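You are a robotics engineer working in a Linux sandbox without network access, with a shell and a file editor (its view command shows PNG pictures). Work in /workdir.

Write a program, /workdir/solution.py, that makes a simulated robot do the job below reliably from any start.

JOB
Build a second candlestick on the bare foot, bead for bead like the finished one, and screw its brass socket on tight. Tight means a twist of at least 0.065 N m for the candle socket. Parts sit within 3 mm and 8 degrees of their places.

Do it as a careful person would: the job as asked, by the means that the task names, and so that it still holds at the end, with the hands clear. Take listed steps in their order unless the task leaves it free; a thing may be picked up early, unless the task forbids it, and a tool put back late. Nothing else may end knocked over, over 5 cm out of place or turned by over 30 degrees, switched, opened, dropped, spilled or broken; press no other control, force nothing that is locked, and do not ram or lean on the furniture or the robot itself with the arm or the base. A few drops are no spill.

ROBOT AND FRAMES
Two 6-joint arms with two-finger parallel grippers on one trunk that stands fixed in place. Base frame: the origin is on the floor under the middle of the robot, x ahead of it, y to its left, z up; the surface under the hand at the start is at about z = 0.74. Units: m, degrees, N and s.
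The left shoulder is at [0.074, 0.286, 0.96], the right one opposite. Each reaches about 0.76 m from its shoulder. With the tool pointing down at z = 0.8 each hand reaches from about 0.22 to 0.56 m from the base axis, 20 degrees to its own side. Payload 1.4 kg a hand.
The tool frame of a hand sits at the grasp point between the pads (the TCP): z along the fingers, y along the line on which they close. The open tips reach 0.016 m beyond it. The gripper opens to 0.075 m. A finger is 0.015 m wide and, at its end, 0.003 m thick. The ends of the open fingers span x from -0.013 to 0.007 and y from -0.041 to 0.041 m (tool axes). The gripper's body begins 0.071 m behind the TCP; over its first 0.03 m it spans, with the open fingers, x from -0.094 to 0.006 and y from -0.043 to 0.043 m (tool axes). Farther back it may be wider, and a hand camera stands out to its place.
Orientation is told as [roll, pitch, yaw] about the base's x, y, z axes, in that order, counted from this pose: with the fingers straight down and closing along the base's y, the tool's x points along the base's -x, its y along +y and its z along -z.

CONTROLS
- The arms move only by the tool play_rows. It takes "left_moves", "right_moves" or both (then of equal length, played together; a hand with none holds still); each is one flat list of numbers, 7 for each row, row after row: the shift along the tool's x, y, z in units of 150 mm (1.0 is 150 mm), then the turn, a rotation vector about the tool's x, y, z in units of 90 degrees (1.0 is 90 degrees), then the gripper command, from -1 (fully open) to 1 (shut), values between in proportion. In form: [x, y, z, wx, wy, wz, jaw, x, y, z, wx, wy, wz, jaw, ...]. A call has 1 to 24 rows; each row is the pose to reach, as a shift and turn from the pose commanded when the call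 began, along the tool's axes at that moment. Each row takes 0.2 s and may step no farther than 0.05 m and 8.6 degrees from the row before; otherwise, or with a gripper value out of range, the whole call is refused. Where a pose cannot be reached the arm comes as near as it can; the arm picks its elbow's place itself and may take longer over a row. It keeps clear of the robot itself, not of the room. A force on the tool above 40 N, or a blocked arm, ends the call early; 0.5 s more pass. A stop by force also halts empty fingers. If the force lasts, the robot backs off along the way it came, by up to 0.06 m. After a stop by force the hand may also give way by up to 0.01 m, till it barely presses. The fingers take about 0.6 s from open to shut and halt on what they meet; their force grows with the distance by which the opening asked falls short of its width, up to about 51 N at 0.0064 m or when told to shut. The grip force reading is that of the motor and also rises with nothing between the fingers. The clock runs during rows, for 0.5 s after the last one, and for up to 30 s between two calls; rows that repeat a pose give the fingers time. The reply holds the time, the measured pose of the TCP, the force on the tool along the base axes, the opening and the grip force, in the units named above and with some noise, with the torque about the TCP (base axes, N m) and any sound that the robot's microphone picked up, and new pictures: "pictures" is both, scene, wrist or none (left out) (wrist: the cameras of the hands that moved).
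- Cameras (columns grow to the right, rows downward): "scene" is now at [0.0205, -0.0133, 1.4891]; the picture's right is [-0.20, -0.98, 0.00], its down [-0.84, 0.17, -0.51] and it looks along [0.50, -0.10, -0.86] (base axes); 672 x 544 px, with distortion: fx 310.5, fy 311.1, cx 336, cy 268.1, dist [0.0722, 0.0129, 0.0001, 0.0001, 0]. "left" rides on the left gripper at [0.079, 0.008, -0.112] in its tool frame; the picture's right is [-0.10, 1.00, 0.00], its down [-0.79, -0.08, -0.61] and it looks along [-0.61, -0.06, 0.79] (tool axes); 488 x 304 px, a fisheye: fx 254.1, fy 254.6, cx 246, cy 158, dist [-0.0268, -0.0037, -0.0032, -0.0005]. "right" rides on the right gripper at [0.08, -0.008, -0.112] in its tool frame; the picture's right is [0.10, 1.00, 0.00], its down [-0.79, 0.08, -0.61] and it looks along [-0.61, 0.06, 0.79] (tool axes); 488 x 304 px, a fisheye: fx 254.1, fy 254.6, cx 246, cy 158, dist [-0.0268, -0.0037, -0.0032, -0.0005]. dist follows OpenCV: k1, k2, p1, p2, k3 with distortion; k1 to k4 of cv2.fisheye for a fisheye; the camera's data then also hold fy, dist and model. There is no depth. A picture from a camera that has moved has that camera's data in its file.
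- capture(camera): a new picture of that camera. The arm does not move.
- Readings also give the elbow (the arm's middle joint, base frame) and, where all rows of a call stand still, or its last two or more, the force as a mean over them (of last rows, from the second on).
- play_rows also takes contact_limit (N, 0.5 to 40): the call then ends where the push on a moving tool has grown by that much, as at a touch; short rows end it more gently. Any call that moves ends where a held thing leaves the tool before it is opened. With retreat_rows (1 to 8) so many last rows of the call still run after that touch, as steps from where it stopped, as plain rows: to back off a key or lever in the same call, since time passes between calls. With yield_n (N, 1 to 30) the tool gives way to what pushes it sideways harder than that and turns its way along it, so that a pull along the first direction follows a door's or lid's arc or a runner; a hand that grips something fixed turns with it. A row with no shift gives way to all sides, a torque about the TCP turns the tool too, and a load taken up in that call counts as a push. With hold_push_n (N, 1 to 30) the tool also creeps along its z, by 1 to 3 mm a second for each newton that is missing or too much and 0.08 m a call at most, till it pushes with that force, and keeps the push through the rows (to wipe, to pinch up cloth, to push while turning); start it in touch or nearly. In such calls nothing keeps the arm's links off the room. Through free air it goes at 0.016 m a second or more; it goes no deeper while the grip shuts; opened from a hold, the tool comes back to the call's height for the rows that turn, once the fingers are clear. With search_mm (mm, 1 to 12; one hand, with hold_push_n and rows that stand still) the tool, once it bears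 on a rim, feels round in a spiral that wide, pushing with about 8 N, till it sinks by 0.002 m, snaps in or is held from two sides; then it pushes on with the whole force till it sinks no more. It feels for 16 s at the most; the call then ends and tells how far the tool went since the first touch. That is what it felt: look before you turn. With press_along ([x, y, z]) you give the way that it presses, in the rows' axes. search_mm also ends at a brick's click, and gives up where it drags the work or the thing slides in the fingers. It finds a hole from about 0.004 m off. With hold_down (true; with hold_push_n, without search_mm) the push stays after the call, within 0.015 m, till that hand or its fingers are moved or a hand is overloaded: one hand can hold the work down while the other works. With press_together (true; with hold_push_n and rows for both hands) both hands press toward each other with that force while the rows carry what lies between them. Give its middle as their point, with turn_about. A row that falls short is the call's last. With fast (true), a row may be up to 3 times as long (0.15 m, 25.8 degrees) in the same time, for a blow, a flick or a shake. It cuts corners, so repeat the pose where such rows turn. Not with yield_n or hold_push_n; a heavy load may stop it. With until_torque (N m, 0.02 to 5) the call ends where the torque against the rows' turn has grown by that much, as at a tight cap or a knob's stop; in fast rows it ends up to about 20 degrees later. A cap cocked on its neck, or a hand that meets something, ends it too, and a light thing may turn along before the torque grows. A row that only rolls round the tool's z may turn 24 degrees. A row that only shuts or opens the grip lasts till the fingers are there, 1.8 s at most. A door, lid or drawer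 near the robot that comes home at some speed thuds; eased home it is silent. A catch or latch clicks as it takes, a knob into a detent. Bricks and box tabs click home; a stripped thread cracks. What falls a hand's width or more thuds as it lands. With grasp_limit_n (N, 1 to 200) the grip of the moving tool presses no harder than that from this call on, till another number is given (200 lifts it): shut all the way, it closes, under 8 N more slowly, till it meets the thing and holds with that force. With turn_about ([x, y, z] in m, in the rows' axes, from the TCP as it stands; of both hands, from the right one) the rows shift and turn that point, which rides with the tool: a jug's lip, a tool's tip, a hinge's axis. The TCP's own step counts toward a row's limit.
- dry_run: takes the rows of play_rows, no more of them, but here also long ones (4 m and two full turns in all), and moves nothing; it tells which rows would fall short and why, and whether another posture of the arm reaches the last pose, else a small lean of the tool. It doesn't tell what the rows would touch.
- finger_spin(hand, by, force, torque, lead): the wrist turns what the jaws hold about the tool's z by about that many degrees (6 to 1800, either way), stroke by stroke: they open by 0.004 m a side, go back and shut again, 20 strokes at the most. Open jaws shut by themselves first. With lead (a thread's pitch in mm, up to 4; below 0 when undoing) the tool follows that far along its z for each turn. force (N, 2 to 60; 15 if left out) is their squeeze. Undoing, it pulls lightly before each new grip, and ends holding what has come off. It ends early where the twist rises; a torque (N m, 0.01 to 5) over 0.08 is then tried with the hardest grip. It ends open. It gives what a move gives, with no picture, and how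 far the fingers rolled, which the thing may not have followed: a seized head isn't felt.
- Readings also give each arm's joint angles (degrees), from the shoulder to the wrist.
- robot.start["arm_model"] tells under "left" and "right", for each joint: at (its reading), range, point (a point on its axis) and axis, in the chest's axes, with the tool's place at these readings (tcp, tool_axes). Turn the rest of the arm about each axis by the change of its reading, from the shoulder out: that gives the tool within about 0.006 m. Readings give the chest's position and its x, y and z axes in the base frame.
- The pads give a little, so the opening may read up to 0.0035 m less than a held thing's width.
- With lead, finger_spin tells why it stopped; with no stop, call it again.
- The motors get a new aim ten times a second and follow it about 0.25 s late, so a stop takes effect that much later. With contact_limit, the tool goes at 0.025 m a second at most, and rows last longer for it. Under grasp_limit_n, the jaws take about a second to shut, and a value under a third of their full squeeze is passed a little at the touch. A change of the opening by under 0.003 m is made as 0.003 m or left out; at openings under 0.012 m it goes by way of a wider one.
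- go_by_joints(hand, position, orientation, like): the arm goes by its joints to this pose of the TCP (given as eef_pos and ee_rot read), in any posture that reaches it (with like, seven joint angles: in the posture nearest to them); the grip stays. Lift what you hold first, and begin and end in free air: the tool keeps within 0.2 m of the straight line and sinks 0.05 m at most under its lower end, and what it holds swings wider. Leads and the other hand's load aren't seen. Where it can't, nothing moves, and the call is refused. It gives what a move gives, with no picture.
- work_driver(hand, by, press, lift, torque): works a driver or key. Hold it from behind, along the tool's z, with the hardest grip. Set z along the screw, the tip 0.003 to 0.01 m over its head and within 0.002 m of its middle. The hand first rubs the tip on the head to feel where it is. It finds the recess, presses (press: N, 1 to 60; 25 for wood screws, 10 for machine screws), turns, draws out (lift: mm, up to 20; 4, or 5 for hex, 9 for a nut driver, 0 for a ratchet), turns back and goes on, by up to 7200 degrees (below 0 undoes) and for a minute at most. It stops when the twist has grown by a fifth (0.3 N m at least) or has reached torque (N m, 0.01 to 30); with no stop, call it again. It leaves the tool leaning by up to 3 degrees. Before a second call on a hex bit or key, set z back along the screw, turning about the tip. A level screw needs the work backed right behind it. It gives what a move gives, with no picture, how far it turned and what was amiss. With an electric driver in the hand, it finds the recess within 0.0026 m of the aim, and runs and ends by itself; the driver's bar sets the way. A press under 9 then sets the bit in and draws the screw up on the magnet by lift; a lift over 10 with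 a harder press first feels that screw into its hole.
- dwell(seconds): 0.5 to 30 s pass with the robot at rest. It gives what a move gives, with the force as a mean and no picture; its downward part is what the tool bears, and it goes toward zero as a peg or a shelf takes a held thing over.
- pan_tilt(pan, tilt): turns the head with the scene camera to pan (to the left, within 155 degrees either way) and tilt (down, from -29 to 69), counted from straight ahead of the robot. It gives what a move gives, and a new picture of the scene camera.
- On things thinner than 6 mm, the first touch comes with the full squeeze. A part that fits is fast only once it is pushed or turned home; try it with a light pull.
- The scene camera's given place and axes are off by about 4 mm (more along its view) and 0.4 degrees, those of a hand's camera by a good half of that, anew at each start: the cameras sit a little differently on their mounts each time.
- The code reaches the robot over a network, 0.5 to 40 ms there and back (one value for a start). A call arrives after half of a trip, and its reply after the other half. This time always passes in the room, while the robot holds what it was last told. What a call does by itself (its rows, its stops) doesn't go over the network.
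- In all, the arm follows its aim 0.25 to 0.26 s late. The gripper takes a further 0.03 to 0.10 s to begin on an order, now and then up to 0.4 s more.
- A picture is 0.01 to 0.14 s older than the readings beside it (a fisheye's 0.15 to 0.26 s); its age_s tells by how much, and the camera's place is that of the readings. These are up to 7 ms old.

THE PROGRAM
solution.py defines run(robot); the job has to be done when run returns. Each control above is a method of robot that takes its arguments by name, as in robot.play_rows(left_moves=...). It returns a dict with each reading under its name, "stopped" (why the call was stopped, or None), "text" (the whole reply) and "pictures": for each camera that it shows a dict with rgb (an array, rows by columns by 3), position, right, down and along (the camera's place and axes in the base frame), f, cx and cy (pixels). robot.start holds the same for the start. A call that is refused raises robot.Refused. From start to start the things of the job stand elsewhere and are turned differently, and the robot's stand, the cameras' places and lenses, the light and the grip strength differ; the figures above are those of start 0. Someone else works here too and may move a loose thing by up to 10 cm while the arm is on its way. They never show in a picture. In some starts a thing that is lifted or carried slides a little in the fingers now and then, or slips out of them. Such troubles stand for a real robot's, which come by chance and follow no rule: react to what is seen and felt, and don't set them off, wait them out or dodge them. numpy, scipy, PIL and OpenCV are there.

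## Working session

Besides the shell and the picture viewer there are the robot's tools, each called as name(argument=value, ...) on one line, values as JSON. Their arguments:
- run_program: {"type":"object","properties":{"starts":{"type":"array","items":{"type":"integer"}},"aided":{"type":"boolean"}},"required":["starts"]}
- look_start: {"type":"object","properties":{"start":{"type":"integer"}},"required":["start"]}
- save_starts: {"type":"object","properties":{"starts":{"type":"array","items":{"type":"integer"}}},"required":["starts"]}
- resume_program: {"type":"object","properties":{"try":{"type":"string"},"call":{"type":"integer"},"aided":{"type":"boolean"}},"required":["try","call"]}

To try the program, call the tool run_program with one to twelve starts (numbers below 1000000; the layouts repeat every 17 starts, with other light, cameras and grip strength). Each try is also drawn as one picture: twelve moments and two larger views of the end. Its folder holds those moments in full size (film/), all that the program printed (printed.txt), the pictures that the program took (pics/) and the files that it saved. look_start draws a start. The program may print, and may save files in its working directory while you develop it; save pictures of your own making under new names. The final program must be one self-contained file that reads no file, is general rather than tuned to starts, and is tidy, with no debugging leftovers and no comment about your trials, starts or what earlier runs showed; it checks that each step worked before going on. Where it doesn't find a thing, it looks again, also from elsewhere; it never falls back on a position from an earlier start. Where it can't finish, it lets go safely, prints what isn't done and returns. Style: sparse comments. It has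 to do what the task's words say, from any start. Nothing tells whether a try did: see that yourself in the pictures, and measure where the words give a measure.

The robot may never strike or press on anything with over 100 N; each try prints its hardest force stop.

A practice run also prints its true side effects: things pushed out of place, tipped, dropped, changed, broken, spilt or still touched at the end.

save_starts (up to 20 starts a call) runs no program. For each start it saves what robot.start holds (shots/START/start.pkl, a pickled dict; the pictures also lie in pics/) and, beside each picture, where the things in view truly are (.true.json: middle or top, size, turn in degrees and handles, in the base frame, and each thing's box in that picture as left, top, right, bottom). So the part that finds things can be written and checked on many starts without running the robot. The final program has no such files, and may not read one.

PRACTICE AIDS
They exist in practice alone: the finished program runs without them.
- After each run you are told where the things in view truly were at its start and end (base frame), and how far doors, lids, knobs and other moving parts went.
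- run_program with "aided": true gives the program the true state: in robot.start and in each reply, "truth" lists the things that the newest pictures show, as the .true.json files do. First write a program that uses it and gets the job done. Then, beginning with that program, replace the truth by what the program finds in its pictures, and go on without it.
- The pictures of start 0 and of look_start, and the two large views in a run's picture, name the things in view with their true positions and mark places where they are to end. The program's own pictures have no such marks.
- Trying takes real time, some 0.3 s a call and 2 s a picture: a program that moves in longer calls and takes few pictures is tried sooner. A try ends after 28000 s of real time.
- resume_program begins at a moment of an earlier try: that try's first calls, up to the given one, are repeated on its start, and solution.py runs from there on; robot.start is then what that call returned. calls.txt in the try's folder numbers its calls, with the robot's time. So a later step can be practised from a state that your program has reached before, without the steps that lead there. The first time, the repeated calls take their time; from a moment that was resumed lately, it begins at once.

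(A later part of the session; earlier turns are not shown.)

```bash
cd /workdir && cat mk.sh && wc -l src/*.py && cat src/base.py src/camera.py src/shapes.py
```

```text
#!/bin/sh
cd /workdir/src; cat base.py camera.py shapes.py fit.py spot.py pose.py space.py arm.py calib.py bench.py model.py grasp.py cell.py job.py rec.py ../scratch/$1.py > ../solution.py; cd ..; python3 -c "import runpy;runpy.run_path('solution.py')"; python3 tools/names.py
  171 src/arm.py
   72 src/arm0.py
  152 src/base.py
  102 src/bench.py
  143 src/calib.py
   51 src/camera.py
  114 src/cell.py
   75 src/fit.py
  134 src/grasp.py
  280 src/job.py
   56 src/model.py
   68 src/pose.py
   46 src/rec.py
  147 src/shapes.py
  120 src/space.py
  154 src/spot.py
 1885 total
import copy
import itertools
import math

import cv2
import numpy as np
from scipy.optimize import least_squares
from scipy.sparse.csgraph import dijkstra
from scipy.spatial.transform import Rotation

UP = np.array([0.0, 0.0, 1.0])
FINGERS_DOWN = np.diag([-1.0, 1.0, -1.0])
JAW_SPAN = 0.075
FINGER_END = 0.016
TABLE, BOARD = 0.74, 0.75


class Trouble(Exception):
    """A step did not work out."""


def norm(v):
    return np.linalg.norm(v, axis=-1)


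def unit(v):
    v = np.asarray(v, float)
    return v / np.maximum(norm(v), 1e-12)[..., None]


def rot(vec):
    return Rotation.from_rotvec(vec).as_matrix()


def rotvec(R):
    return Rotation.from_matrix(R).as_rotvec()


def angle(a, b):
    return math.degrees(math.acos(np.clip(unit(a) @ unit(b), -1, 1)))


def across(v, axis):
    return v - (v @ axis) * axis


def frame_of(axis):
    """Two unit vectors square to the axis and to each other."""
    u = unit(np.cross(axis, np.eye(3)[np.argmin(np.abs(axis))]))
    return u, np.cross(axis, u)


def turn_between(a, b):
    axis = np.cross(unit(a), unit(b))
    return rot(unit(axis) * math.atan2(norm(axis), unit(a) @ unit(b)))


def turns(axis, angles):
    c, s = np.cos(angles), np.sin(angles)
    i, j = (axis + 1) % 3, (axis + 2) % 3
    R = np.zeros(np.shape(angles) + (3, 3))
    R[..., axis, axis], R[..., i, i], R[..., j, j], R[..., j, i], R[..., i, j] = 1, c, c, s, -s
    return R


def tool_axes(yaw, lean=0.0, roll=0.0):
    """Axes of a tool that points down, leans its fingers forward by lean and is then turned by yaw."""
    return turns(2, np.radians(yaw)) @ turns(1, -np.radians(lean)) @ turns(0, np.radians(roll)) @ FINGERS_DOWN


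class Kinematics:
    """Closed-form kinematics of one arm's six moving joints, sized from the robot's own model.

    errors holds the offsets of the joint readings (degrees) and the shift (mm) and tilt (degrees) of the arm's root.
    """

    def __init__(self, start, side):
        model = start['arm_model'][side]
        at, points, axes, self.limits = (np.delete(np.array(model[key], float), 2, 0)
                                         for key in ('at', 'point', 'axis', 'range'))
        R, t, pts, dirs = np.eye(3), np.zeros(3), [], []
        for point, axis, change in zip(points, axes, np.radians([0, 0, 90, 90, 90, 0] - at)):
            pts.append(R @ point + t)
            dirs.append(R @ axis)
            step = rot(unit(axis) * change)
            t = R @ (point - step @ point) + t
            R = R @ step
        tcp, fore = R @ model['tcp'] + t, pts[3] - pts[2]
        self.sign = np.sign([dirs[0][2], dirs[4][0], dirs[5][2]])
        self.root = np.array(start['chest position']) + [pts[0][0], pts[0][1], pts[1][2]]
        self.offset, self.upper = pts[1][0] - pts[0][0], pts[2][2] - pts[1][2]
        self.fore, self.bend = math.hypot(fore[0], fore[2]), math.atan2(fore[2], fore[0])
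        self.wrist = pts[3][2] - pts[4][2]
        self.hand = np.array([pts[5][0] - tcp[0], 0.0, pts[4][2] - tcp[2]])
        self.set_errors(np.zeros(12))

    def set_errors(self, errors):
        self.offsets, self.base, self.tilt = errors[:6], self.root + errors[6:9] / 1000, rot(np.radians(errors[9:12]))

    def chain(self, q):
        """TCP, tool axes, and the elbow, the two wrist joints and the last link's forward axis."""
        q = np.moveaxis(np.radians(q + self.offsets), -1, 0)
        turret, pitch = self.tilt @ turns(2, q[0] * self.sign[0]), q[1] + q[2] + q[3] - math.pi
        out, up, slope = turret[..., 0], turret[..., 2], self.bend + math.pi / 2 - q[1] - q[2]
        link = turret @ turns(1, pitch)
        elbow = self.base + out * (self.offset + self.upper * np.sin(q[1]))[..., None] \
            + up * (self.upper * np.cos(q[1]))[..., None]
        upper = elbow + self.fore * (out * np.cos(slope)[..., None] + up * np.sin(slope)[..., None])
        lower = upper - self.wrist * link[..., 2]
        R = link @ turns(0, (q[4] - math.pi / 2) * self.sign[1]) @ turns(2, q[5] * self.sign[2]) @ FINGERS_DOWN
        return lower + R @ self.hand, R, (elbow, upper, lower, link[..., 0])

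    def pose(self, q):
        return self.chain(q)[:2]

    def solve(self, p, R):
        """Joint angles for a pose, and the margin to the nearest limit in degrees (negative if out of reach)."""
        lower, R = (p - R @ self.hand - self.base) @ self.tilt, self.tilt.T @ R
        az = math.atan2(lower[1], lower[0])
        out, side = np.array([math.cos(az), math.sin(az), 0]), np.array([-math.sin(az), math.cos(az), 0])
        z = R[:, 2]
        swing, pitch = math.asin(np.clip(z @ side, -1, 1)), math.atan2(-(z @ out), -z[2])
        x0 = math.sin(pitch) * UP - math.cos(pitch) * out
        roll = math.atan2(-np.linalg.det([x0, R[:, 0], z]), x0 @ R[:, 0])
        upper = lower + self.wrist * (math.sin(pitch) * out + math.cos(pitch) * UP)
        r, h = upper @ out - self.offset, upper[2]
        span = math.hypot(r, h)
        inner = math.acos(np.clip((self.upper ** 2 + self.fore ** 2 - span ** 2) / (2 * self.upper * self.fore), -1, 1))
        lift = math.atan2(r, h) - math.asin(min(1, self.fore * math.sin(inner) / span))
        fold = math.pi + self.bend - inner
        q = np.degrees([az * self.sign[0], lift, fold, pitch + math.pi - lift - fold,
                        math.pi / 2 + swing * self.sign[1], roll * self.sign[2]]) - self.offsets
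        gaps = np.minimum(q - self.limits[:, 0], self.limits[:, 1] - q)
        return q, min(gaps.min(), (180 - math.degrees(inner)) / 2 - 6)

    def bearing(self, p):
        return math.degrees(math.atan2(p[1] - self.base[1], p[0] - self.base[0]))

    def distance(self, p):
        return norm((p - self.base)[..., :2])

    def jacobian(self, q):
        """Change of TCP (m) and of tool orientation (rad, base axes) per degree of each joint."""
        p, R = self.pose(q + np.vstack([np.zeros(6), 0.01 * np.eye(6)]))
        return np.hstack([p[1:] - p[0], rotvec(R[1:] @ R[0].T)]).T / 0.01

    def weight(self, q, load=0.0):
        """The torque that holds each joint against gravity, as the degrees of aim that its motor needs for it."""
        p, R, (elbow, upper, lower, _) = self.chain(q[..., None, :] + np.vstack([np.zeros(6), 0.01 * np.eye(6)]))
        moment = 1.25 * elbow[..., 2] - 1.13 * upper[..., 2] + 2.93 * lower[..., 2] + R[..., 2, :] @ [-0.0046, 0, 0.0675]
        moment = moment + load * p[..., 2]
        return 9.81 * (moment[..., 1:] - moment[..., :1]) / math.radians(0.01) / np.radians([80, 80, 80, 10, 10, 10])


class View:
    """One picture with its lens and its place (axes: right, down, along) in some frame."""

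    def __init__(self, picture, gains=1.0):
        self.rgb = np.asarray(picture['rgb'])
        self.focal = np.array([picture['f'], picture.get('fy', picture['f'])], float)
        self.centre = np.array([picture['cx'], picture['cy']], float)
        self.dist = np.array(picture['dist'], float)
        self.fisheye = picture['model'] == 'fisheye'
        self.p = np.array(picture['position'], float)
        axes = np.array([picture['right'], picture['down'], picture['along']], float).T
        self.R = Rotation.from_matrix(axes).as_matrix()
        self.covered, self.dull = [], False
        self.balance(gains)

    def balance(self, gains):
        self.light = (self.rgb * gains / 255).astype(np.float32)

    def shows(self, pixels, margin):
        height, width = self.rgb.shape[:2]
        inside = ((pixels > margin) & (pixels < np.array([width, height]) - 1 - margin)).all(-1)
        return inside & (norm(pixels - self.centre) < (262 if self.fisheye else 500) - margin)

    def _bent(self, t):
        k, t2 = self.dist, t * t
        if self.fisheye:
            return t * (1 + t2 * (k[0] + t2 * (k[1] + t2 * (k[2] + t2 * k[3]))))
        return t * (1 + t2 * (k[0] + t2 * (k[1] + t2 * k[4])))

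    def lens(self, c):
        """Pixels of points given in the camera's own axes."""
        r = np.maximum(np.hypot(c[..., 0], c[..., 1]), 1e-12)
        t = np.minimum(np.arctan2(r, c[..., 2]), 1.4) if self.fisheye else r / np.maximum(c[..., 2], 1e-3)
        return c[..., :2] * (self._bent(t) / r)[..., None] * self.focal + self.centre

    def project(self, points):
        return self.lens((np.asarray(points, float) - self.p) @ self.R)

    def rays(self, pixels):
        d = (np.asarray(pixels, float) - self.centre) / self.focal
        r = np.maximum(np.hypot(d[..., 0], d[..., 1]), 1e-12)
        table = np.linspace(0, 1.4 if self.fisheye else 1.8, 600)
        t = np.interp(r, self._bent(table), table)
        t = t if self.fisheye else np.arctan(t)
        return np.concatenate([d * (np.sin(t) / r)[..., None], np.cos(t)[..., None]], -1) @ self.R.T

    def on_level(self, pixels, z):
        d = self.rays(pixels)
        return self.p + d * ((z - self.p[2]) / np.minimum(d[..., 2], -1e-3))[..., None]


CIRCLE = np.array([(math.cos(t), math.sin(t)) for t in np.radians(np.arange(0, 360, 5))])


def mirrored(half):
    return [(r, -h) for r, h in half[::-1]] + half


def ball_profile(radius, half_height):
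    return mirrored([(math.sqrt(radius ** 2 - h ** 2), h) for h in np.linspace(0.5, half_height, 9)])


class Shape:
    """A turned part: convex pieces as (radius, height) in mm about its middle, and dark openings in its ends."""

    def __init__(self, colour, pieces, openings=()):
        self.colour = colour
        self.pieces = [np.array(piece, float) / 1000 for piece in pieces]
        self.openings = [(r / 1000, h / 1000) for r, h in openings]
        self.profile = np.vstack(self.pieces)
        self.radius, self.half = self.profile[:, 0].max(), self.profile[:, 1].max()
        self.size = float(norm(self.profile).max())
        sole = self.profile[self.profile[:, 1] < self.profile[:, 1].min() + 1e-4, 0].max()
        self.topple = math.degrees(math.atan2(sole, self.half))

    def below(self, axis):
        """How far the lowest point lies under the middle."""
        return float((self.profile[:, 0] * math.hypot(*axis[:2]) - self.profile[:, 1] * axis[2]).max())


def bead(colour, profile, sunk=1.0):
    return Shape(colour, [profile], [(3.4, profile[-1][1] - sunk), (3.4, sunk - profile[-1][1])])


SHAPES = {
    'blue': bead('blue', ball_profile(16.5, 14)),
    'purple': bead('purple', ball_profile(16.5, 14)),
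    'orange': bead('orange', ball_profile(13, 11)),
    'red': bead('red', mirrored([(15, 1.5), (8.2, 12)])),
    'green': bead('green', mirrored([(11 - 3.5 * (h / 14) ** 2, h) for h in np.linspace(1, 14, 6)])),
    'black': bead('black', mirrored([(11 - 3.5 * (h / 14) ** 2, h) for h in np.linspace(1, 14, 6)])),
    'white': bead('white', mirrored([(16, 4.8), (14.8, 6)])),
    'spacer': bead('brass', mirrored([(13, 4.2), (11.7, 5.5)])),
    'socket': Shape('brass', [[(8.5, -19), (8.5, -9.2)], [(8.5, -9.2), (21, -8.2), (21, -6.7)], [(13.2, -6.7), (13.2, 18)],
                              [(13.2, 18), (14.5, 18.3), (14.5, 19)]], [(11, 19)]),
    'foot': Shape('brass', [[(40, -84), (48, -81), (48, -78), (30, -72), (11, -65.5)],
                            [(10.5, -66), (10.5, -62)], [(2.5, -62), (2.5, 83), (1.7, 84)]]),
    'stack': Shape('brass', [[(17, -62), (17, 74)], [(21, 84), (21, 113)]]),
}
BEADS = [kind for kind in SHAPES if kind not in ('socket', 'foot', 'stack')]

# hue, hue tolerance, least saturation, and a mix of red, green and blue in which the colour stands out
COLOURS = {
    'red': (-1, 11, 0.45, (1, -0.8, -0.3)),
    'orange': (19, 8, 0.5, (1, -0.4, -0.7)),
    'brass': (41, 14, 0.47, (0.6, 0.4, -1.1)),
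    'green': (130, 45, 0.24, (-0.7, 1, -0.35)),
    'blue': (227, 16, 0.44, (-0.2, -0.9, 1)),
    'purple': (275, 28, 0.3, (0.45, -1, 0.55)),
    'white': (None, None, None, (0.8, 0.2, -0.3)),
    'black': (None, None, None, (-0.3, -0.3, -0.3)),
}


class Body:
    """A shape at a place; give and sway are how far (m, rad) a fit is expected to move it."""

    def __init__(self, kind, p, axis=UP, give=0.01, sway=0.5):
        self.kind, self.shape = kind, SHAPES[kind]
        self.p, self.axis = np.array(p, float), unit(axis)
        self.give, self.sway, self.score = give, sway, 0.0
        self.examined = False

    def moved(self, p, R):
        """The same body seen from a frame in which its present frame lies at p, R."""
        return Body(self.kind, p + R @ self.p, R @ self.axis, self.give, self.sway)

    def tilt(self):
        tilt = angle(self.axis, UP)
        return tilt if self.kind in ('socket', 'foot') else min(tilt, 180 - tilt)

    def lowest(self):
        return self.p[2] - self.shape.below(self.axis)

    def at(self, height):
        return self.p + height * self.axis

    def ring(self, radius, height):
        return self.at(height) + radius * CIRCLE @ np.array(frame_of(self.axis))

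    def pieces(self):
        ring = CIRCLE @ np.array(frame_of(self.axis))
        return [(self.p + piece[:, 1, None, None] * self.axis + piece[:, 0, None, None] * ring).reshape(-1, 3)
                for piece in self.shape.pieces]

    def outline(self, view):
        """Points on the visible edges, their outward normals in the picture, and which of them rim an opening."""
        sight = unit(self.p - view.p)
        flat = np.array(frame_of(sight)).T
        pixel = 1 / view.focal[0]

        def plane(points):
            d = points - view.p
            return d @ flat / np.maximum(d @ sight, 0.01)[:, None]

        def trace(points, least):
            points = points[cv2.convexHull(plane(points).astype(np.float32), returnPoints=False)[:, 0]]
            points = np.vstack([points, points[:1]])
            run = np.concatenate([[0], np.cumsum(norm(np.diff(plane(points), axis=0)))])
            stops = np.linspace(0, run[-1], int(np.clip(run[-1] / pixel / 2, least, 150)), endpoint=False)
            on, ahead, behind = (np.stack([np.interp((stops + shift) % run[-1], run, c) for c in points.T], 1)
                                 for shift in (0, 0.4 * pixel, -0.4 * pixel))
            normals = unit(view.project(ahead) - view.project(behind)) @ [[0, 1], [-1, 0]]
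            out = on + unit(np.cross(ahead - behind, on - view.p)) * 1e-4
            out = np.where((((plane(out) - plane(on)) * (plane(on) - plane(points).mean(0))).sum(1) > 0)[:, None],
                           out, 2 * on - out)
            normals *= np.sign(((view.project(out) - view.project(on)) * normals).sum(1))[:, None]
            return on, normals, plane(points)

        traced = [trace(piece, 16) for piece in self.pieces()]
        points, normals, rims = [], [], []
        for i, (on, normal, _) in enumerate(traced):
            keep = np.ones(len(on), bool)
            for j, (_, _, hull) in enumerate(traced):
                if i != j:
                    keep &= depth_inside(hull, plane(on)) < -pixel
            points.append(on[keep]), normals.append(normal[keep]), rims.append(np.zeros(keep.sum(), bool))
        for radius, height in [] if view.dull else self.shape.openings:
            if unit(view.p - self.at(height)) @ self.axis * np.sign(height) > 0.3:
                on, normal, _ = trace(self.ring(radius, height), 16)
                points.append(on), normals.append(normal), rims.append(np.ones(len(on), bool))
        return np.vstack(points), np.vstack(normals), np.concatenate(rims)


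def depth_inside(polygon, points):
    """How far each point lies inside a closed convex polygon; negative outside."""
    sides = np.diff(polygon, axis=0)
    long = norm(sides) > 1e-9
    normals = unit(sides[long]) @ [[0, 1], [-1, 0]]
    normals *= np.sign(((polygon.mean(0) - polygon[:-1][long]) * normals).sum(1))[:, None]
    return (points @ normals.T - (polygon[:-1][long] * normals).sum(1)).min(1)


def hull_of(pixels):
    hull = cv2.convexHull(np.asarray(pixels, np.float32))[:, 0].astype(float)
    return np.vstack([hull, hull[:1]])
```

```bash
cd /workdir && cat src/job.py
```

```text
FOOT_MASS = 0.5
LEANS = range(-90, 91, 10)


class Job(Cell):
    """The steps of building the candlestick."""

    wanted = None

    def examine_stand(self, rough, dips):
        bench, views = self.bench, []
        for dip in dips:
            views.append(self.look_at(rough, 0.22, dip, views, views[-1].arm if views else None))
        others = bench.things + (bench.threaded() if rough is bench.foot else [])
        stand = find_stand(rough, views, bench.desk, others, rough is bench.foot)
        note('stand', stand.p, stand.tilt(), stand.score, versus(stand))
        if stand.score < 0.45:
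            raise Trouble('a foot is not where it was seen')
        return bench.rest(stand, views, others), views

    def read_model(self):
        bench = self.bench
        bench.model, views = self.examine_stand(bench.model, (20, 30))
        kinds, clearness = read_beads(bench.model, views)
        note('model', kinds, clearness)
        if clearness < 0.45:
            raise Trouble('the beads of the finished candlestick are not clear to see')
        self.wanted = kinds + ['socket']

    def examine(self, rough):
        """The exact pose of a loose part, and the views that gave it."""
        bench, views = self.bench, []
        for dip in (42, 60):
            views.append(self.look_at(rough, 0.165, dip, views, views[-1].arm if views else None))
            body = find_pose(rough, views, bench.others(rough))
            if body is None:
                bench.things.remove(rough)
                raise Trouble('the %s part is not where it was seen' % rough.kind)
            if body.tilt() < 6 and body.score > 0.55 and bench.is_level(body):
                break
        bench.things[bench.things.index(rough)] = body
        bench.rest(body, views, bench.others(body))
        bench.add_from(views[-1])
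        note('examined', body.kind, len(views), body.tilt(), body.score, versus(body))
        return body, views

    def screwing_arms(self, foot):
        return [arm for arm in self.arms if np.ptp(stroke_range(arm, foot.at(TIP + 0.02))) >= 85]

    def builders(self, kind):
        """The arms that can put on such a part if it stands upright."""
        if kind == 'socket':
            return self.screwing_arms(self.bench.foot)
        return [arm for arm in self.arms if any(rod_approach(arm, self.bench, held_at(kind, lean)) for lean in (0, 20))]

    def spots_for(self, body):
        """Free places (x, y, z, cost) where the body would be handier."""
        bench = self.bench
        spots = bench.free_spots(body.shape.radius, 0.02, [body])
        far = np.array([arm.kin.distance(spots) for arm in self.arms])
        if body.kind == 'foot':
            cost = 40 * np.maximum(far.min(0) - 0.37, 0) + 15 * np.maximum(far.max(0) - 0.46, 0) + 20 * np.maximum(0.27 - far.min(0), 0)
            cost += 100 * (far.min(0) > 0.395)
        else:
            reach = far[[self.arms.index(arm) for arm in self.builders(body.kind) or self.arms]]
            cost = (30 * np.maximum(np.abs(reach - 0.36) - 0.05, 0) + 100 * (reach > 0.455)).min(0) + 30 * np.maximum(0.29 - spots[:, 0], 0)
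        cost += 2 * norm((spots - body.p)[:, :2]) + 40 * np.maximum(0.05 - bench.free_room(spots, [body]) + body.shape.radius, 0)
        return np.column_stack([spots, cost])[np.argsort(cost)[:120]]

    def choose_grip(self, body):
        """The grip that leads most surely to the rod: straight on to it if possible, else by a handier place."""
        bench, spots, outcomes, best = self.bench, self.spots_for(body), {}, None
        leans = {'foot': (20, 30, 40, 45), 'socket': range(-90, 91, 10)}.get(body.kind, LEANS)
        grips = [grip for arm in self.arms for grip in find_grips(arm, bench, body, leans)]
        if body.kind in ('blue', 'purple', 'orange', 'green', 'black') and body.tilt() > 30:
            grips += [grip for arm in self.arms for grip in find_grips(arm, bench, body, (-30, -15, 0, 15, 30, 45), True)]
        for grip in sorted(grips, key=lambda grip: grip.cost + 8 * grip.askew):
            key = grip.arm, grip.lean, grip.askew
            if best and grip.cost + 8 * grip.askew > best.total:
                break
            if key not in outcomes:
                direct = not grip.askew and self.can_put_on(grip.arm, grip.held)
                if direct:
                    outcomes[key] = direct[0] + abs(grip.lean) / 30
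                else:
                    down = set_down_pose(grip.arm, bench, grip.held, spots, [body])
                    outcomes[key] = down[0] + 4 + 4 * grip.askew if down else np.inf
            grip.total = grip.cost + outcomes[key] + self.rng.uniform(0, 0.1 + 0.7 * self.setbacks)
            best = grip if grip.total < (best.total if best else 100) else best
        if best is None:
            raise Trouble('there is no way to take the %s part' % body.kind)
        return best

    def can_put_on(self, arm, held):
        if held.kind == 'foot' or abs(held.axis[1]) > 0.15:
            return None
        if held.kind == 'socket' and (abs(lean_of(held)) > 6 or arm not in self.screwing_arms(self.bench.foot)):
            return None
        return rod_approach(arm, self.bench, held)

    def take(self, body, views):
        bench, grip = self.bench, self.choose_grip(body)
        arm = grip.arm
        note('grip', body.kind, arm.side, grip.lean, grip.askew, grip.gap, grip.cost, grip.total)
        self.park(self.other(arm))
        arm.grip(grip.gap)
        self.travel(arm, arm.kin.solve(*grip.pose(body, HOVER))[0], [body] if body.kind == 'foot' else [])
        view = arm.look()
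        others = bench.things + bench.threaded() if body.kind == 'foot' else bench.others(body)
        seen = fit(Body(body.kind, body.p, body.axis, 0.002, 0.02), [view], (4, 2.5, 1.5), others=others)
        note('hover', (seen.p - body.p) * 1000, seen.score)
        if seen.score < 0.25 or norm(across(seen.p - body.p, unit(body.p - view.p))) > 0.004:
            body.examined = False
            raise Trouble('the %s part is not where it was seen' % body.kind)
        bench.rest(body, views + [view], others)
        p, R = grip.pose(body)
        try:
            goal = arm.glide(p, R)
            if norm(arm.kin.pose(arm.q)[0] - p) > 0.0015:
                arm.settle(goal, 0.2, 2)
            note('at grip', (arm.kin.pose(arm.q)[0] - p) @ R * 1000)
            arm.grip(0.0, 7, grasp_limit_n=50 if body.kind == 'foot' else 18)
            note('closed', arm.width, grip.width, arm.reply[arm.side + '_finger_force'])
            if not max(grip.width - (0.012 if grip.askew else 0.0045), 0.002) < arm.width < grip.width + 0.003:
                raise Trouble('the fingers missed the %s part' % body.kind)
        except Trouble:
            body.examined = False
            self.let_go(arm, grip.gap)
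            raise
        p, R = arm.kin.pose(arm.q)
        arm.held, arm.gap = grip.held, arm.width
        arm.held.p = R.T @ (body.p - p) * [1, 0, 1]
        if body.kind == 'foot':
            arm.burden = FOOT_MASS
        else:
            bench.things.remove(body)
        height = 0.07 if body.kind == 'foot' else 0.04
        lifts = [p + height * UP - back * across(R[:, 2], UP) for back in (0, 0.03, 0.06)] + [p - HOVER * R[:, 2]]
        arm.glide(next((top for top in lifts if arm.line(top)), lifts[-1]), speed=0.01)
        self.check_hold(arm, arm.look(), True)
        return arm

    def check_hold(self, arm, view, fresh=False):
        """Measures how the part lies in the fingers."""
        held = arm.held
        if arm.width < max(arm.gap - 0.004, 0.002):
            raise Trouble('the %s part has slipped out' % held.kind)
        own = copy.copy(view)
        own.p, own.R = arm.eye, arm.eye_axes
        own.dull = held.shape.colour == 'brass'
        middle, level = np.array([0.0, 1.0, 0.0]), unit(np.cross([0, 1, 0], arm.kin.pose(arm.q)[1][2]))
        trials = [fit(Body(held.kind, held.p, held.axis, 0.001, 0.03), [own], (3, 2, 1.5), [(middle, 0.0, 0.0004)]),
                  fit(Body(held.kind, held.p, held.axis, 0.005, 0.1), [own], (10, 7, 4, 2.5, 1.5),
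                      [(middle, 0.0, 0.0004), (level, level @ held.p, 0.0012)])]
        if trials[1].score > trials[0].score + 0.15:
            arm.held = trials[1]
        elif fresh or norm(across(trials[0].p - held.p, unit(held.p - own.p))) > 0.0004:
            arm.held = trials[0]
        note('held', arm.held.p * 1000, lean_of(arm.held), arm.held.axis[1], [round(t.score, 2) for t in trials], versus(arm.carried()))

    def let_go(self, arm, gap):
        """Opens the fingers and draws them back."""
        arm.held, arm.burden = None, 0.0
        arm.relax()
        arm.grip(gap, 4)
        p, R = arm.kin.pose(arm.q)
        backs = [p - back * R[:, 2] for back in (HOVER, 0.03, 0.015)] + [p + 0.02 * UP]
        arm.glide(next((back for back in backs if arm.line(back)), p), speed=0.012)

    def set_down(self, arm):
        bench, held = self.bench, arm.held
        skip = [bench.foot] if held.kind == 'foot' else []
        down = set_down_pose(arm, bench, held, self.spots_for(bench.foot if skip else arm.carried()), skip)
        if down is None:
            raise Trouble('there is no place for the %s part' % held.kind)
        _, p, R = down
        note('set down', down[0], p, held.moved(p, R).tilt())
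        self.travel(arm, arm.kin.solve(p + (0.07 if skip else 0.04) * UP, R)[0], skip, speed=0.015)
        self.check_hold(arm, arm.look())
        before, now = held.moved(p, R), arm.held.moved(p, R)
        arm.glide(p + (before.lowest() - now.lowest() - (0.002 if skip else 0.0)) * UP, R, 0.006)
        body = arm.carried()
        note('down', (arm.kin.pose(arm.q)[0] - p) * 1000, versus(body))
        if skip:
            bench.foot = body
        else:
            bench.things.append(body)
        self.let_go(arm, grip_width(held.kind) + (0.03 if skip else 0.016))

    def sight_rod(self, arm):
        """Measures the part in the hand and the rod in one picture; gives how far the rod's tip lies off the part's axis."""
        bench, view = self.bench, arm.look()
        self.check_hold(arm, view)
        foot, part = bench.foot, arm.carried()
        seen = Body('foot', foot.p, foot.axis, 0.001, 0.001)
        fit(seen, [view], (5, 3, 2, 1.5), [(UP, foot.p[2], 0.0002)], bench.things + bench.threaded() + [part])
        note('rod', (seen.p - foot.p) * 1000, seen.tilt(), seen.score, versus(seen))
        if seen.score < 0.4:
            foot.examined = False
            raise Trouble('the foot is not where it was seen')
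        foot.p = seen.p
        return foot.at(TIP) - part.at(-part.shape.half)

    def nudge(self, arm, shift):
        """Shifts the held part sideways by the wrist alone, whose joints make the finest steps."""
        mouth = arm.kin.pose(arm.q)[1] @ arm.held.at(-arm.held.shape.half)
        jacobian = arm.kin.jacobian(arm.q)
        slopes = (jacobian[:3] + np.cross(jacobian[3:].T, mouth).T)[:2, 3:]
        step = np.linalg.solve(slopes.T @ slopes + np.eye(3) * 0.0003 ** 2, slopes.T @ shift[:2])
        goal = arm.q + np.concatenate([np.zeros(3), step])
        arm.settle(goal, np.array([9, 9, 9, 0.12, 0.15, 0.3]), 3)

    def find_rod(self, arm, R):
        """Brings the held part's bore on to the rod's tip."""
        bench = self.bench
        heights = [height for height in (0.055, 0.042, 0.03) if arm.kin.solve(*over_rod(bench.foot, arm.held, R, height))[1] > 2]
        self.travel(arm, arm.kin.solve(*over_rod(bench.foot, arm.held, R, (heights + [0.03])[0]))[0], speed=0.02)
        self.sight_rod(arm)
        arm.glide(*over_rod(bench.foot, arm.held, R, 0.005))
        for _ in range(4):
            miss = self.sight_rod(arm)
            note('miss', miss * 1000, truly(arm))
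            if norm(miss[:2]) < 0.001:
                break
            self.nudge(arm, miss)
        sink = 0.011 - miss[2]
        goal = arm.q + [0, sink / -arm.kin.jacobian(arm.q)[2, 1], 0, 0, 0, 0]
        arm.follow([arm.q, goal], 0.003, free=False)
        short = (arm.kin.pose(arm.q)[0] - arm.kin.pose(goal)[0])[2]
        note('dipped', short * 1000, truly(arm))
        return short

    def thread(self, arm, R):
        bench = self.bench
        short = self.find_rod(arm, R)
        if short > 0.005:
            arm.glide(*over_rod(bench.foot, arm.held, R, 0.03))
            raise Trouble('the %s bead did not go on the rod' % arm.held.kind)
        p, R = over_rod(bench.foot, arm.held, R, -rod_depth(bench, arm.held))
        arm.glide(p, R, 0.008, free=False)
        note('lowered', (arm.kin.pose(arm.q)[0] - p) * 1000, truly(arm))
        held, arm.held = arm.held, None
        arm.relax()
        arm.grip(grip_width(held.kind) + 0.014, 4)
        bench.stack.append(held.kind)
        arm.glide(*over_rod(bench.foot, held, R, 0.025), speed=0.015)
        arm.grip(JAW_SPAN)
        bench.foot, views = self.examine_stand(bench.foot, (22,))
        note('shown', np.array(beads_shown(bench.foot, views, bench.stack)))

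    def turn_hand(self, arm, held, first, last, height, speed=0.025):
        """Turns the upright hand about the rod, with the socket's underside that high over the tip."""
        way = [arm.kin.solve(*over_rod(self.bench.foot, held, tool_axes(yaw), height))[0]
               for yaw in np.linspace(first, last, 2 + int(abs(last - first) / 5))]
        return arm.follow([arm.q] + way[1:], speed, free=False)

    def step(self):
        bench = self.bench
        self.survey()
        if self.wanted is None:
            return self.read_model()
        if not bench.foot.examined or bench.foot.tilt() > 2 or not self.screwing_arms(bench.foot):
            bench.foot, views = self.examine_stand(bench.foot, (30, 50))
            if bench.foot.tilt() > 2 or not self.screwing_arms(bench.foot):
                self.set_down(self.take(bench.foot, views))
            return
        kind = self.wanted[len(bench.stack)]
        parts = [body for body in bench.things if body.kind == kind]
        if not parts:
            raise Trouble('the %s part is not to be seen' % kind)
        arm = self.take(*self.examine(parts[0]))
        direct = self.can_put_on(arm, arm.held)
        if direct and kind == 'socket':
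            self.screw_on(arm)
        elif direct:
            self.thread(arm, direct[1])
        else:
            self.set_down(arm)
```

```bash
cd /workdir && cat src/arm.py src/cell.py
```

```text
def flex(torque):
    """How far play and twist put each link from its motor's reading."""
    play = [0.18, 0.18, 0.18, 0.19, 0.18, 0.1] * np.tanh(torque / [0.11, 0.11, 0.11, 2.0, 0.85, 0.85])
    return -play - torque * [0.05, 0.05, 0.02, 0.02, 0.03, 0.0]


class Arm:
    """Moves one arm in joint space and makes up for the friction and the play of each joint.

    q holds the angles of the links, aim those that the motors were last told.
    """

    def __init__(self, robot, side):
        self.robot, self.side = robot, side
        self.plain, self.kin = Kinematics(robot.start, side), Kinematics(robot.start, side)
        self.friction = np.array([[0.42, 0.45, 0.8, 1.1, 1.0, 0.8], [-0.42, -0.55, -1.1, -0.95, -1.0, -0.8]])
        self.jaw, self.gap, self.aim = -1.0, JAW_SPAN, None
        self.read(robot.start)
        self.lens = View(robot.start['pictures'][side])
        p, R = self.plain.pose(self.motor)
        self.mount = R.T @ (self.lens.p - p), R.T @ self.lens.R
        self.gains, self.held, self.burden, self.parked = 1.0, None, 0.0, False
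        out = 1 if side == 'left' else -1
        self.home = self.plain.solve(np.array([0.22, 0.48 * out, 1.0]), tool_axes(30 * out, 10))[0]
        self.set_errors(ARM_USUAL)

    def set_errors(self, errors):
        """Those of Kinematics, then the shift (mm) and turn (degrees) of the camera on its mount."""
        self.errors = errors
        self.kin.set_errors(errors[:12])
        self.eye, self.eye_axes = self.mount[0] + errors[12:15] / 1000, self.mount[1] @ rot(np.radians(errors[15:]))

    def camera(self, q):
        p, R = self.kin.pose(q)
        return p + R @ self.eye, R @ self.eye_axes

    def pixels(self, q, points):
        """Where points (poses, n, 3) show in the hand's camera at the poses q."""
        p, R = self.camera(q)
        return self.lens.lens((points - p[:, None]) @ R)

    def balls(self, q, gap=None, held=None):
        held = held or self.held
        return arm_balls(self.kin, q, gap or self.gap, held and load_balls(held))

    def hulls(self, gap):
        return [hull_of(self.lens.lens((block - self.eye) @ self.eye_axes)) for block in hand_blocks(gap)]

    def look(self):
        view = View(self.play(self.aim[None], pictures='wrist')['pictures'][self.side], self.gains)
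        view.arm, view.q, view.gap = self, self.q, self.width
        return self.place(view)

    def place(self, view):
        view.p, view.R = self.camera(view.q)
        view.covered = self.hulls(view.gap)
        return view

    def read(self, reply):
        p = np.array(reply[self.side + '_eef_pos'], float)
        R = Rotation.from_euler('xyz', reply[self.side + '_ee_rot'], degrees=True).as_matrix() @ FINGERS_DOWN
        q = np.delete(np.array(reply[self.side + '_joint angles'], float), 2)
        p0, R0 = self.plain.pose(q)
        weight = np.array([1e4] * 3 + [500] * 3)
        lhs = np.vstack([self.plain.jacobian(q) * weight[:, None], 15 * np.eye(6)])
        rhs = np.concatenate([np.concatenate([p - p0, rotvec(R @ R0.T)]) * weight, np.zeros(6)])
        self.motor = q + np.linalg.lstsq(lhs, rhs, rcond=None)[0]
        self.q = self.motor + flex(self.plain.weight(q) + (0 if self.aim is None else self.aim - self.motor))
        self.width = reply[self.side + '_grip_width']
        self.reply = reply
        return reply

    def take_aim(self):
        """Makes the commanded pose a known one again."""
        self.aim = np.clip(self.motor, self.kin.limits[:, 0] + 1, self.kin.limits[:, 1] - 1)
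        p, R = self.plain.pose(self.aim)
        rpy = Rotation.from_matrix(R @ FINGERS_DOWN).as_euler('xyz', degrees=True)
        self.read(self.robot.go_by_joints(hand=self.side, position=p.tolist(), orientation=rpy.tolist(),
                                          like=np.insert(self.aim, 2, 0).tolist()))

    def leads(self, q):
        """How far the aim must be ahead of each link to move it forward, and to move it back."""
        weight = self.plain.weight(q, self.burden)[..., None, :]
        push = self.friction + np.abs(weight) * [[0, 0.16, 0, 0, 0, 0], [0, -0.22, 0, -0.05, 0, 0]]
        return push - flex(weight + push) + weight - self.plain.weight(q)[..., None, :]

    def play(self, aims, jaws=None, **options):
        aims = np.clip(aims, self.kin.limits[:, 0] + 0.3, self.kin.limits[:, 1] - 0.3)
        jaws = np.broadcast_to(self.jaw if jaws is None else jaws, len(aims))
        for first in range(0, len(aims), 24):
            part = slice(first, first + 24)
            (p0, R0), (p, R) = self.plain.pose(self.aim), self.plain.pose(aims[part])
            rows = np.column_stack([(p - p0) @ R0 / 0.15, rotvec(R0.T @ R) / (math.pi / 2), jaws[part]])
            reply = self.robot.play_rows(**{self.side + '_moves': rows.ravel().tolist()}, **options)
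            short = reply['stopped'] or 'out of reach' in reply['text']
            self.aim, self.jaw = None if short else aims[part][-1], float(jaws[part][-1])
            self.read(reply)
            if short:
                self.take_aim()
                raise Trouble('the %s arm was stopped: %s' % (self.side, reply['stopped'] or 'out of reach'))
        return reply

    def follow(self, way, speed=0.025, rest=2, free=True, **options):
        """Goes through joint waypoints at up to speed metres a row; in free air it learns the friction."""
        way = np.array(way)
        dense = np.vstack([way[:1]] + [between(a, b, 0.002)[1:] for a, b in zip(way, way[1:])])
        p, R = self.kin.pose(dense)
        turn = np.degrees(norm(rotvec(R[1:] @ R[:-1].transpose(0, 2, 1))))
        rows = np.maximum.reduce([norm(np.diff(p, axis=0)) / speed, turn / min(5.5, speed * 300),
                                  np.abs(np.diff(dense, axis=0)).max(1) / 7])
        clock = np.concatenate([[0], np.cumsum(rows + 1e-9)])
        count = int(clock[-1]) + 3
        pace = np.minimum(np.minimum(np.arange(1, count + 1), np.arange(count, 0, -1)), 3.0)
        ticks = np.cumsum(pace) / pace.sum() * clock[-1]
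        path = np.stack([np.interp(ticks, clock, joint) for joint in dense.T], 1)
        lead, held, aims = self.aim - self.q, self.q.copy(), []
        for q, leads in zip(path, self.leads(path)):
            moving = np.abs(q - held) > 0.06
            wanted = np.where(moving, np.where(q > held, *leads), lead)
            while np.abs(wanted - lead).sum() > 2.5:
                lead = lead + (wanted - lead) * 2.5 / np.abs(wanted - lead).sum()
                aims.append(held + lead)
            lead, held = wanted, np.where(moving, q, held)
            aims.append(held + lead)
        reply = self.play(np.array(aims + aims[-1:] * rest), **options)
        last = path[-1] - path[max(-4, -len(path))]
        for joint in np.nonzero((np.abs(last) > 0.4) & (np.abs(last) < 6) & (free and rest > 0 and not self.burden))[0]:
            self.friction[int(last[joint] < 0), joint] += 0.3 * np.clip(held - self.q, -0.5, 0.5)[joint]
        return reply

    def settle(self, goal, slack=0.15, tries=4):
        """Works each joint to within slack degrees of the goal and leaves it at rest in its dead band."""
        extra, leads = np.zeros(6), self.leads(goal)
        for _ in range(tries):
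            miss, before = goal - self.q, self.q
            off = np.abs(miss) > slack
            if not off.any():
                break
            aim = np.where(off, goal + np.where(miss > 0, *leads) + np.sign(miss) * extra, self.q + leads.mean(0))
            self.play(np.array([(self.aim + aim) / 2, aim, aim]))
            extra = np.where(off & (np.abs(self.q - before) < 0.07), extra + 0.15, 0)

    def relax(self):
        """Lets each joint rest where it is."""
        aim = self.q + self.leads(self.q).mean(0)
        self.play(np.linspace(self.aim, aim, 3 + int(np.abs(aim - self.aim).sum() / 2))[1:])

    def grip(self, gap, rows=3, **options):
        self.gap = gap
        return self.play(np.array([self.aim] * rows), 1 - 2 * gap / JAW_SPAN, **options)

    def line(self, p, R=None, start=None):
        """Joint waypoints along a straight line of the TCP, or None if it leaves the arm's reach."""
        p0, R0 = self.kin.pose(self.q if start is None else start)
        turn = np.zeros(3) if R is None else rotvec(R @ R0.T)
        count = 2 + int(norm(p - p0) / 0.008 + norm(turn) / 0.08)
        way = [self.kin.solve(p0 + (p - p0) * t, rot(turn * t) @ R0) for t in np.linspace(0, 1, count)]
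        return [q for q, _ in way] if min(margin for _, margin in way[1:]) > 0 else None

    def glide(self, p, R=None, speed=0.008, **options):
        way = self.line(p, R)
        if way is None:
            raise Trouble('the %s arm cannot go straight there' % self.side)
        self.follow(way, speed, **options)
        return way[-1]

    def carried(self):
        """What the hand holds, in the base frame."""
        return self.held.moved(*self.kin.pose(self.q))


class Cell:
    """The two arms and what they know of the work top: moving about and looking."""

    def __init__(self, robot):
        self.robot, self.bench = robot, None
        self.arms = [Arm(robot, 'left'), Arm(robot, 'right')]
        self.rng = np.random.default_rng(0)
        self.doubt = 0.02

    def other(self, arm):
        return self.arms[1 - self.arms.index(arm)]

    def room(self, arm, skip=()):
        """The function that tells how much room the arm has, beyond the margins for travel."""
        centres, radii = self.other(arm).balls(self.other(arm).q)
        low = 0.012 + self.doubt
        obstacles = Obstacles(self.bench.posts(low, low + 0.01, skip), (centres[0], radii), lambda points: points[..., 2] - BOARD - low)
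        return lambda q: obstacles.room(*arm.balls(q))

    def try_travel(self, arm, goal, skip=(), **options):
        self.park(self.other(arm))
        way = find_way(arm.kin, arm.q, goal, self.room(arm, skip))
        if way is not None:
            arm.parked = False
            arm.follow(way, **options)
        return way is not None

    def travel(self, arm, goal, skip=(), **options):
        if not self.try_travel(arm, goal, skip, **options):
            raise Trouble('the %s arm finds no free way' % arm.side)

    def park(self, arm):
        if not arm.parked:
            way = [arm.q, arm.home] if self.bench is None else find_way(arm.kin, arm.q, arm.home, self.room(arm))
            if way is None:
                raise Trouble('the %s arm finds no way back' % arm.side)
            arm.follow(way, 0.035, rest=0)
            arm.parked = True

    def scene_view(self, picture):
        view = View(picture, self.gains)
        view.p, view.R = self.scene.p, self.scene.R
        return view

    def survey(self):
        for arm in self.arms:
            self.park(arm)
        self.bench.update(self.scene_view(self.robot.capture(camera='scene')['pictures']['scene']))

    def get_bearings(self):
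        """Looks over the work top and learns how far the arms' readings and the cameras' places are off."""
        for arm in self.arms:
            arm.take_aim()
            self.park(arm)
        picture = self.robot.pan_tilt(pan=0, tilt=58)['pictures']['scene']
        self.gains = white_balance([View(picture)])
        self.scene = View(picture, self.gains)
        self.bench = Bench(self.scene)
        marks = np.array([body.p for body in self.bench.things if body.kind != 'socket'])
        views = []
        for arm in self.arms:
            own = []
            for q in telling_poses(arm, marks, self.room(arm), 7):
                self.travel(arm, q, speed=0.035)
                own.append(arm.look())
            arm.gains = white_balance(own)
            for view in own:
                view.balance(arm.gains)
            arm.tips = find_fingertips(arm, own)
            views += own
        calibration = Calibration(self.arms, self.scene)
        calibration.learn(views)
        note('calibration', calibration.miss, calibration.count)
        tag('errors', errors=[a.errors for a in self.arms], gains=[a.gains for a in self.arms], scene=(self.scene.p, self.scene.R))
        if calibration.miss > 1.5:
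            raise Trouble('the cameras do not agree')
        self.bench, self.doubt = Bench(self.scene), 0.0

    def vantage(self, arm, points, distance, dip, unlike=(), behind=()):
        """A pose from which the points show from about that distance and dip, along another line than those given."""
        centre, room = points.mean(0), self.room(arm)
        poses, costs, sights = [], [], []
        for _ in range(500):
            R = tool_axes(arm.kin.bearing(centre) + self.rng.uniform(-75, 75), 62 - dip + self.rng.uniform(-20, 35))
            sight = R @ arm.eye_axes @ unit([self.rng.uniform(-0.4, 0.4), self.rng.uniform(-0.42, 0.1), 1])
            far = distance * self.rng.uniform(0.9, 1.8)
            q, margin = arm.kin.solve(centre - far * sight - R @ arm.eye, R)
            if margin > 4:
                poses.append(q), sights.append(far * sight)
                costs.append(3 * far / distance + abs(90 - angle(sight, -UP) - dip) / 15 + 2 * norm((q - arm.q) * JOINT_LEVER)
                             + sum(max(0, 35 - angle(sight, other)) for other in unlike) / 10)
        if not poses:
            return None
        poses, sights = np.array(poses), np.array(sights)
        lines = centre - sights[:, None] * np.linspace(0.2, 1, 12)[:, None]
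        screens = Obstacles(self.bench.posts(-0.01, 0.0, behind), None, lambda points: np.ones(points.shape[:-1]))
        costs = np.array(costs) + 6 * (screens.room(lines, 0.018 * np.linspace(1, 0.2, 12)) < 0)
        costs += 20 * (1 - in_sight(arm, arm.pixels(poses, points[None]), arm.gap, 8).mean(1)) + 100 * (room(poses) < 0.002)
        return poses[costs.argmin()] if costs.min() < 100 else None

    def look_at(self, body, distance, dip, earlier=(), arm=None):
        """A picture of the body by the nearer hand that can take one."""
        if body.kind == 'foot':
            points = np.vstack([body.ring(0.03, -0.08)[::18], [body.at(h) for h in np.linspace(-0.06, 0.11, 7)]])
        else:
            points = body.p + np.vstack([np.eye(3), -np.eye(3)]) * body.shape.size * 1.2
        first = arm or min(self.arms, key=lambda arm: arm.kin.distance(body.p) + 0.05 * arm.parked)
        for arm in (first, first, self.other(first)):
            goal = self.vantage(arm, points, distance, dip, [body.p - view.p for view in earlier], [body])
            if goal is not None and self.try_travel(arm, goal, speed=0.03):
                return arm.look()
        raise Trouble('no hand can get a look at the ' + body.kind)
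```

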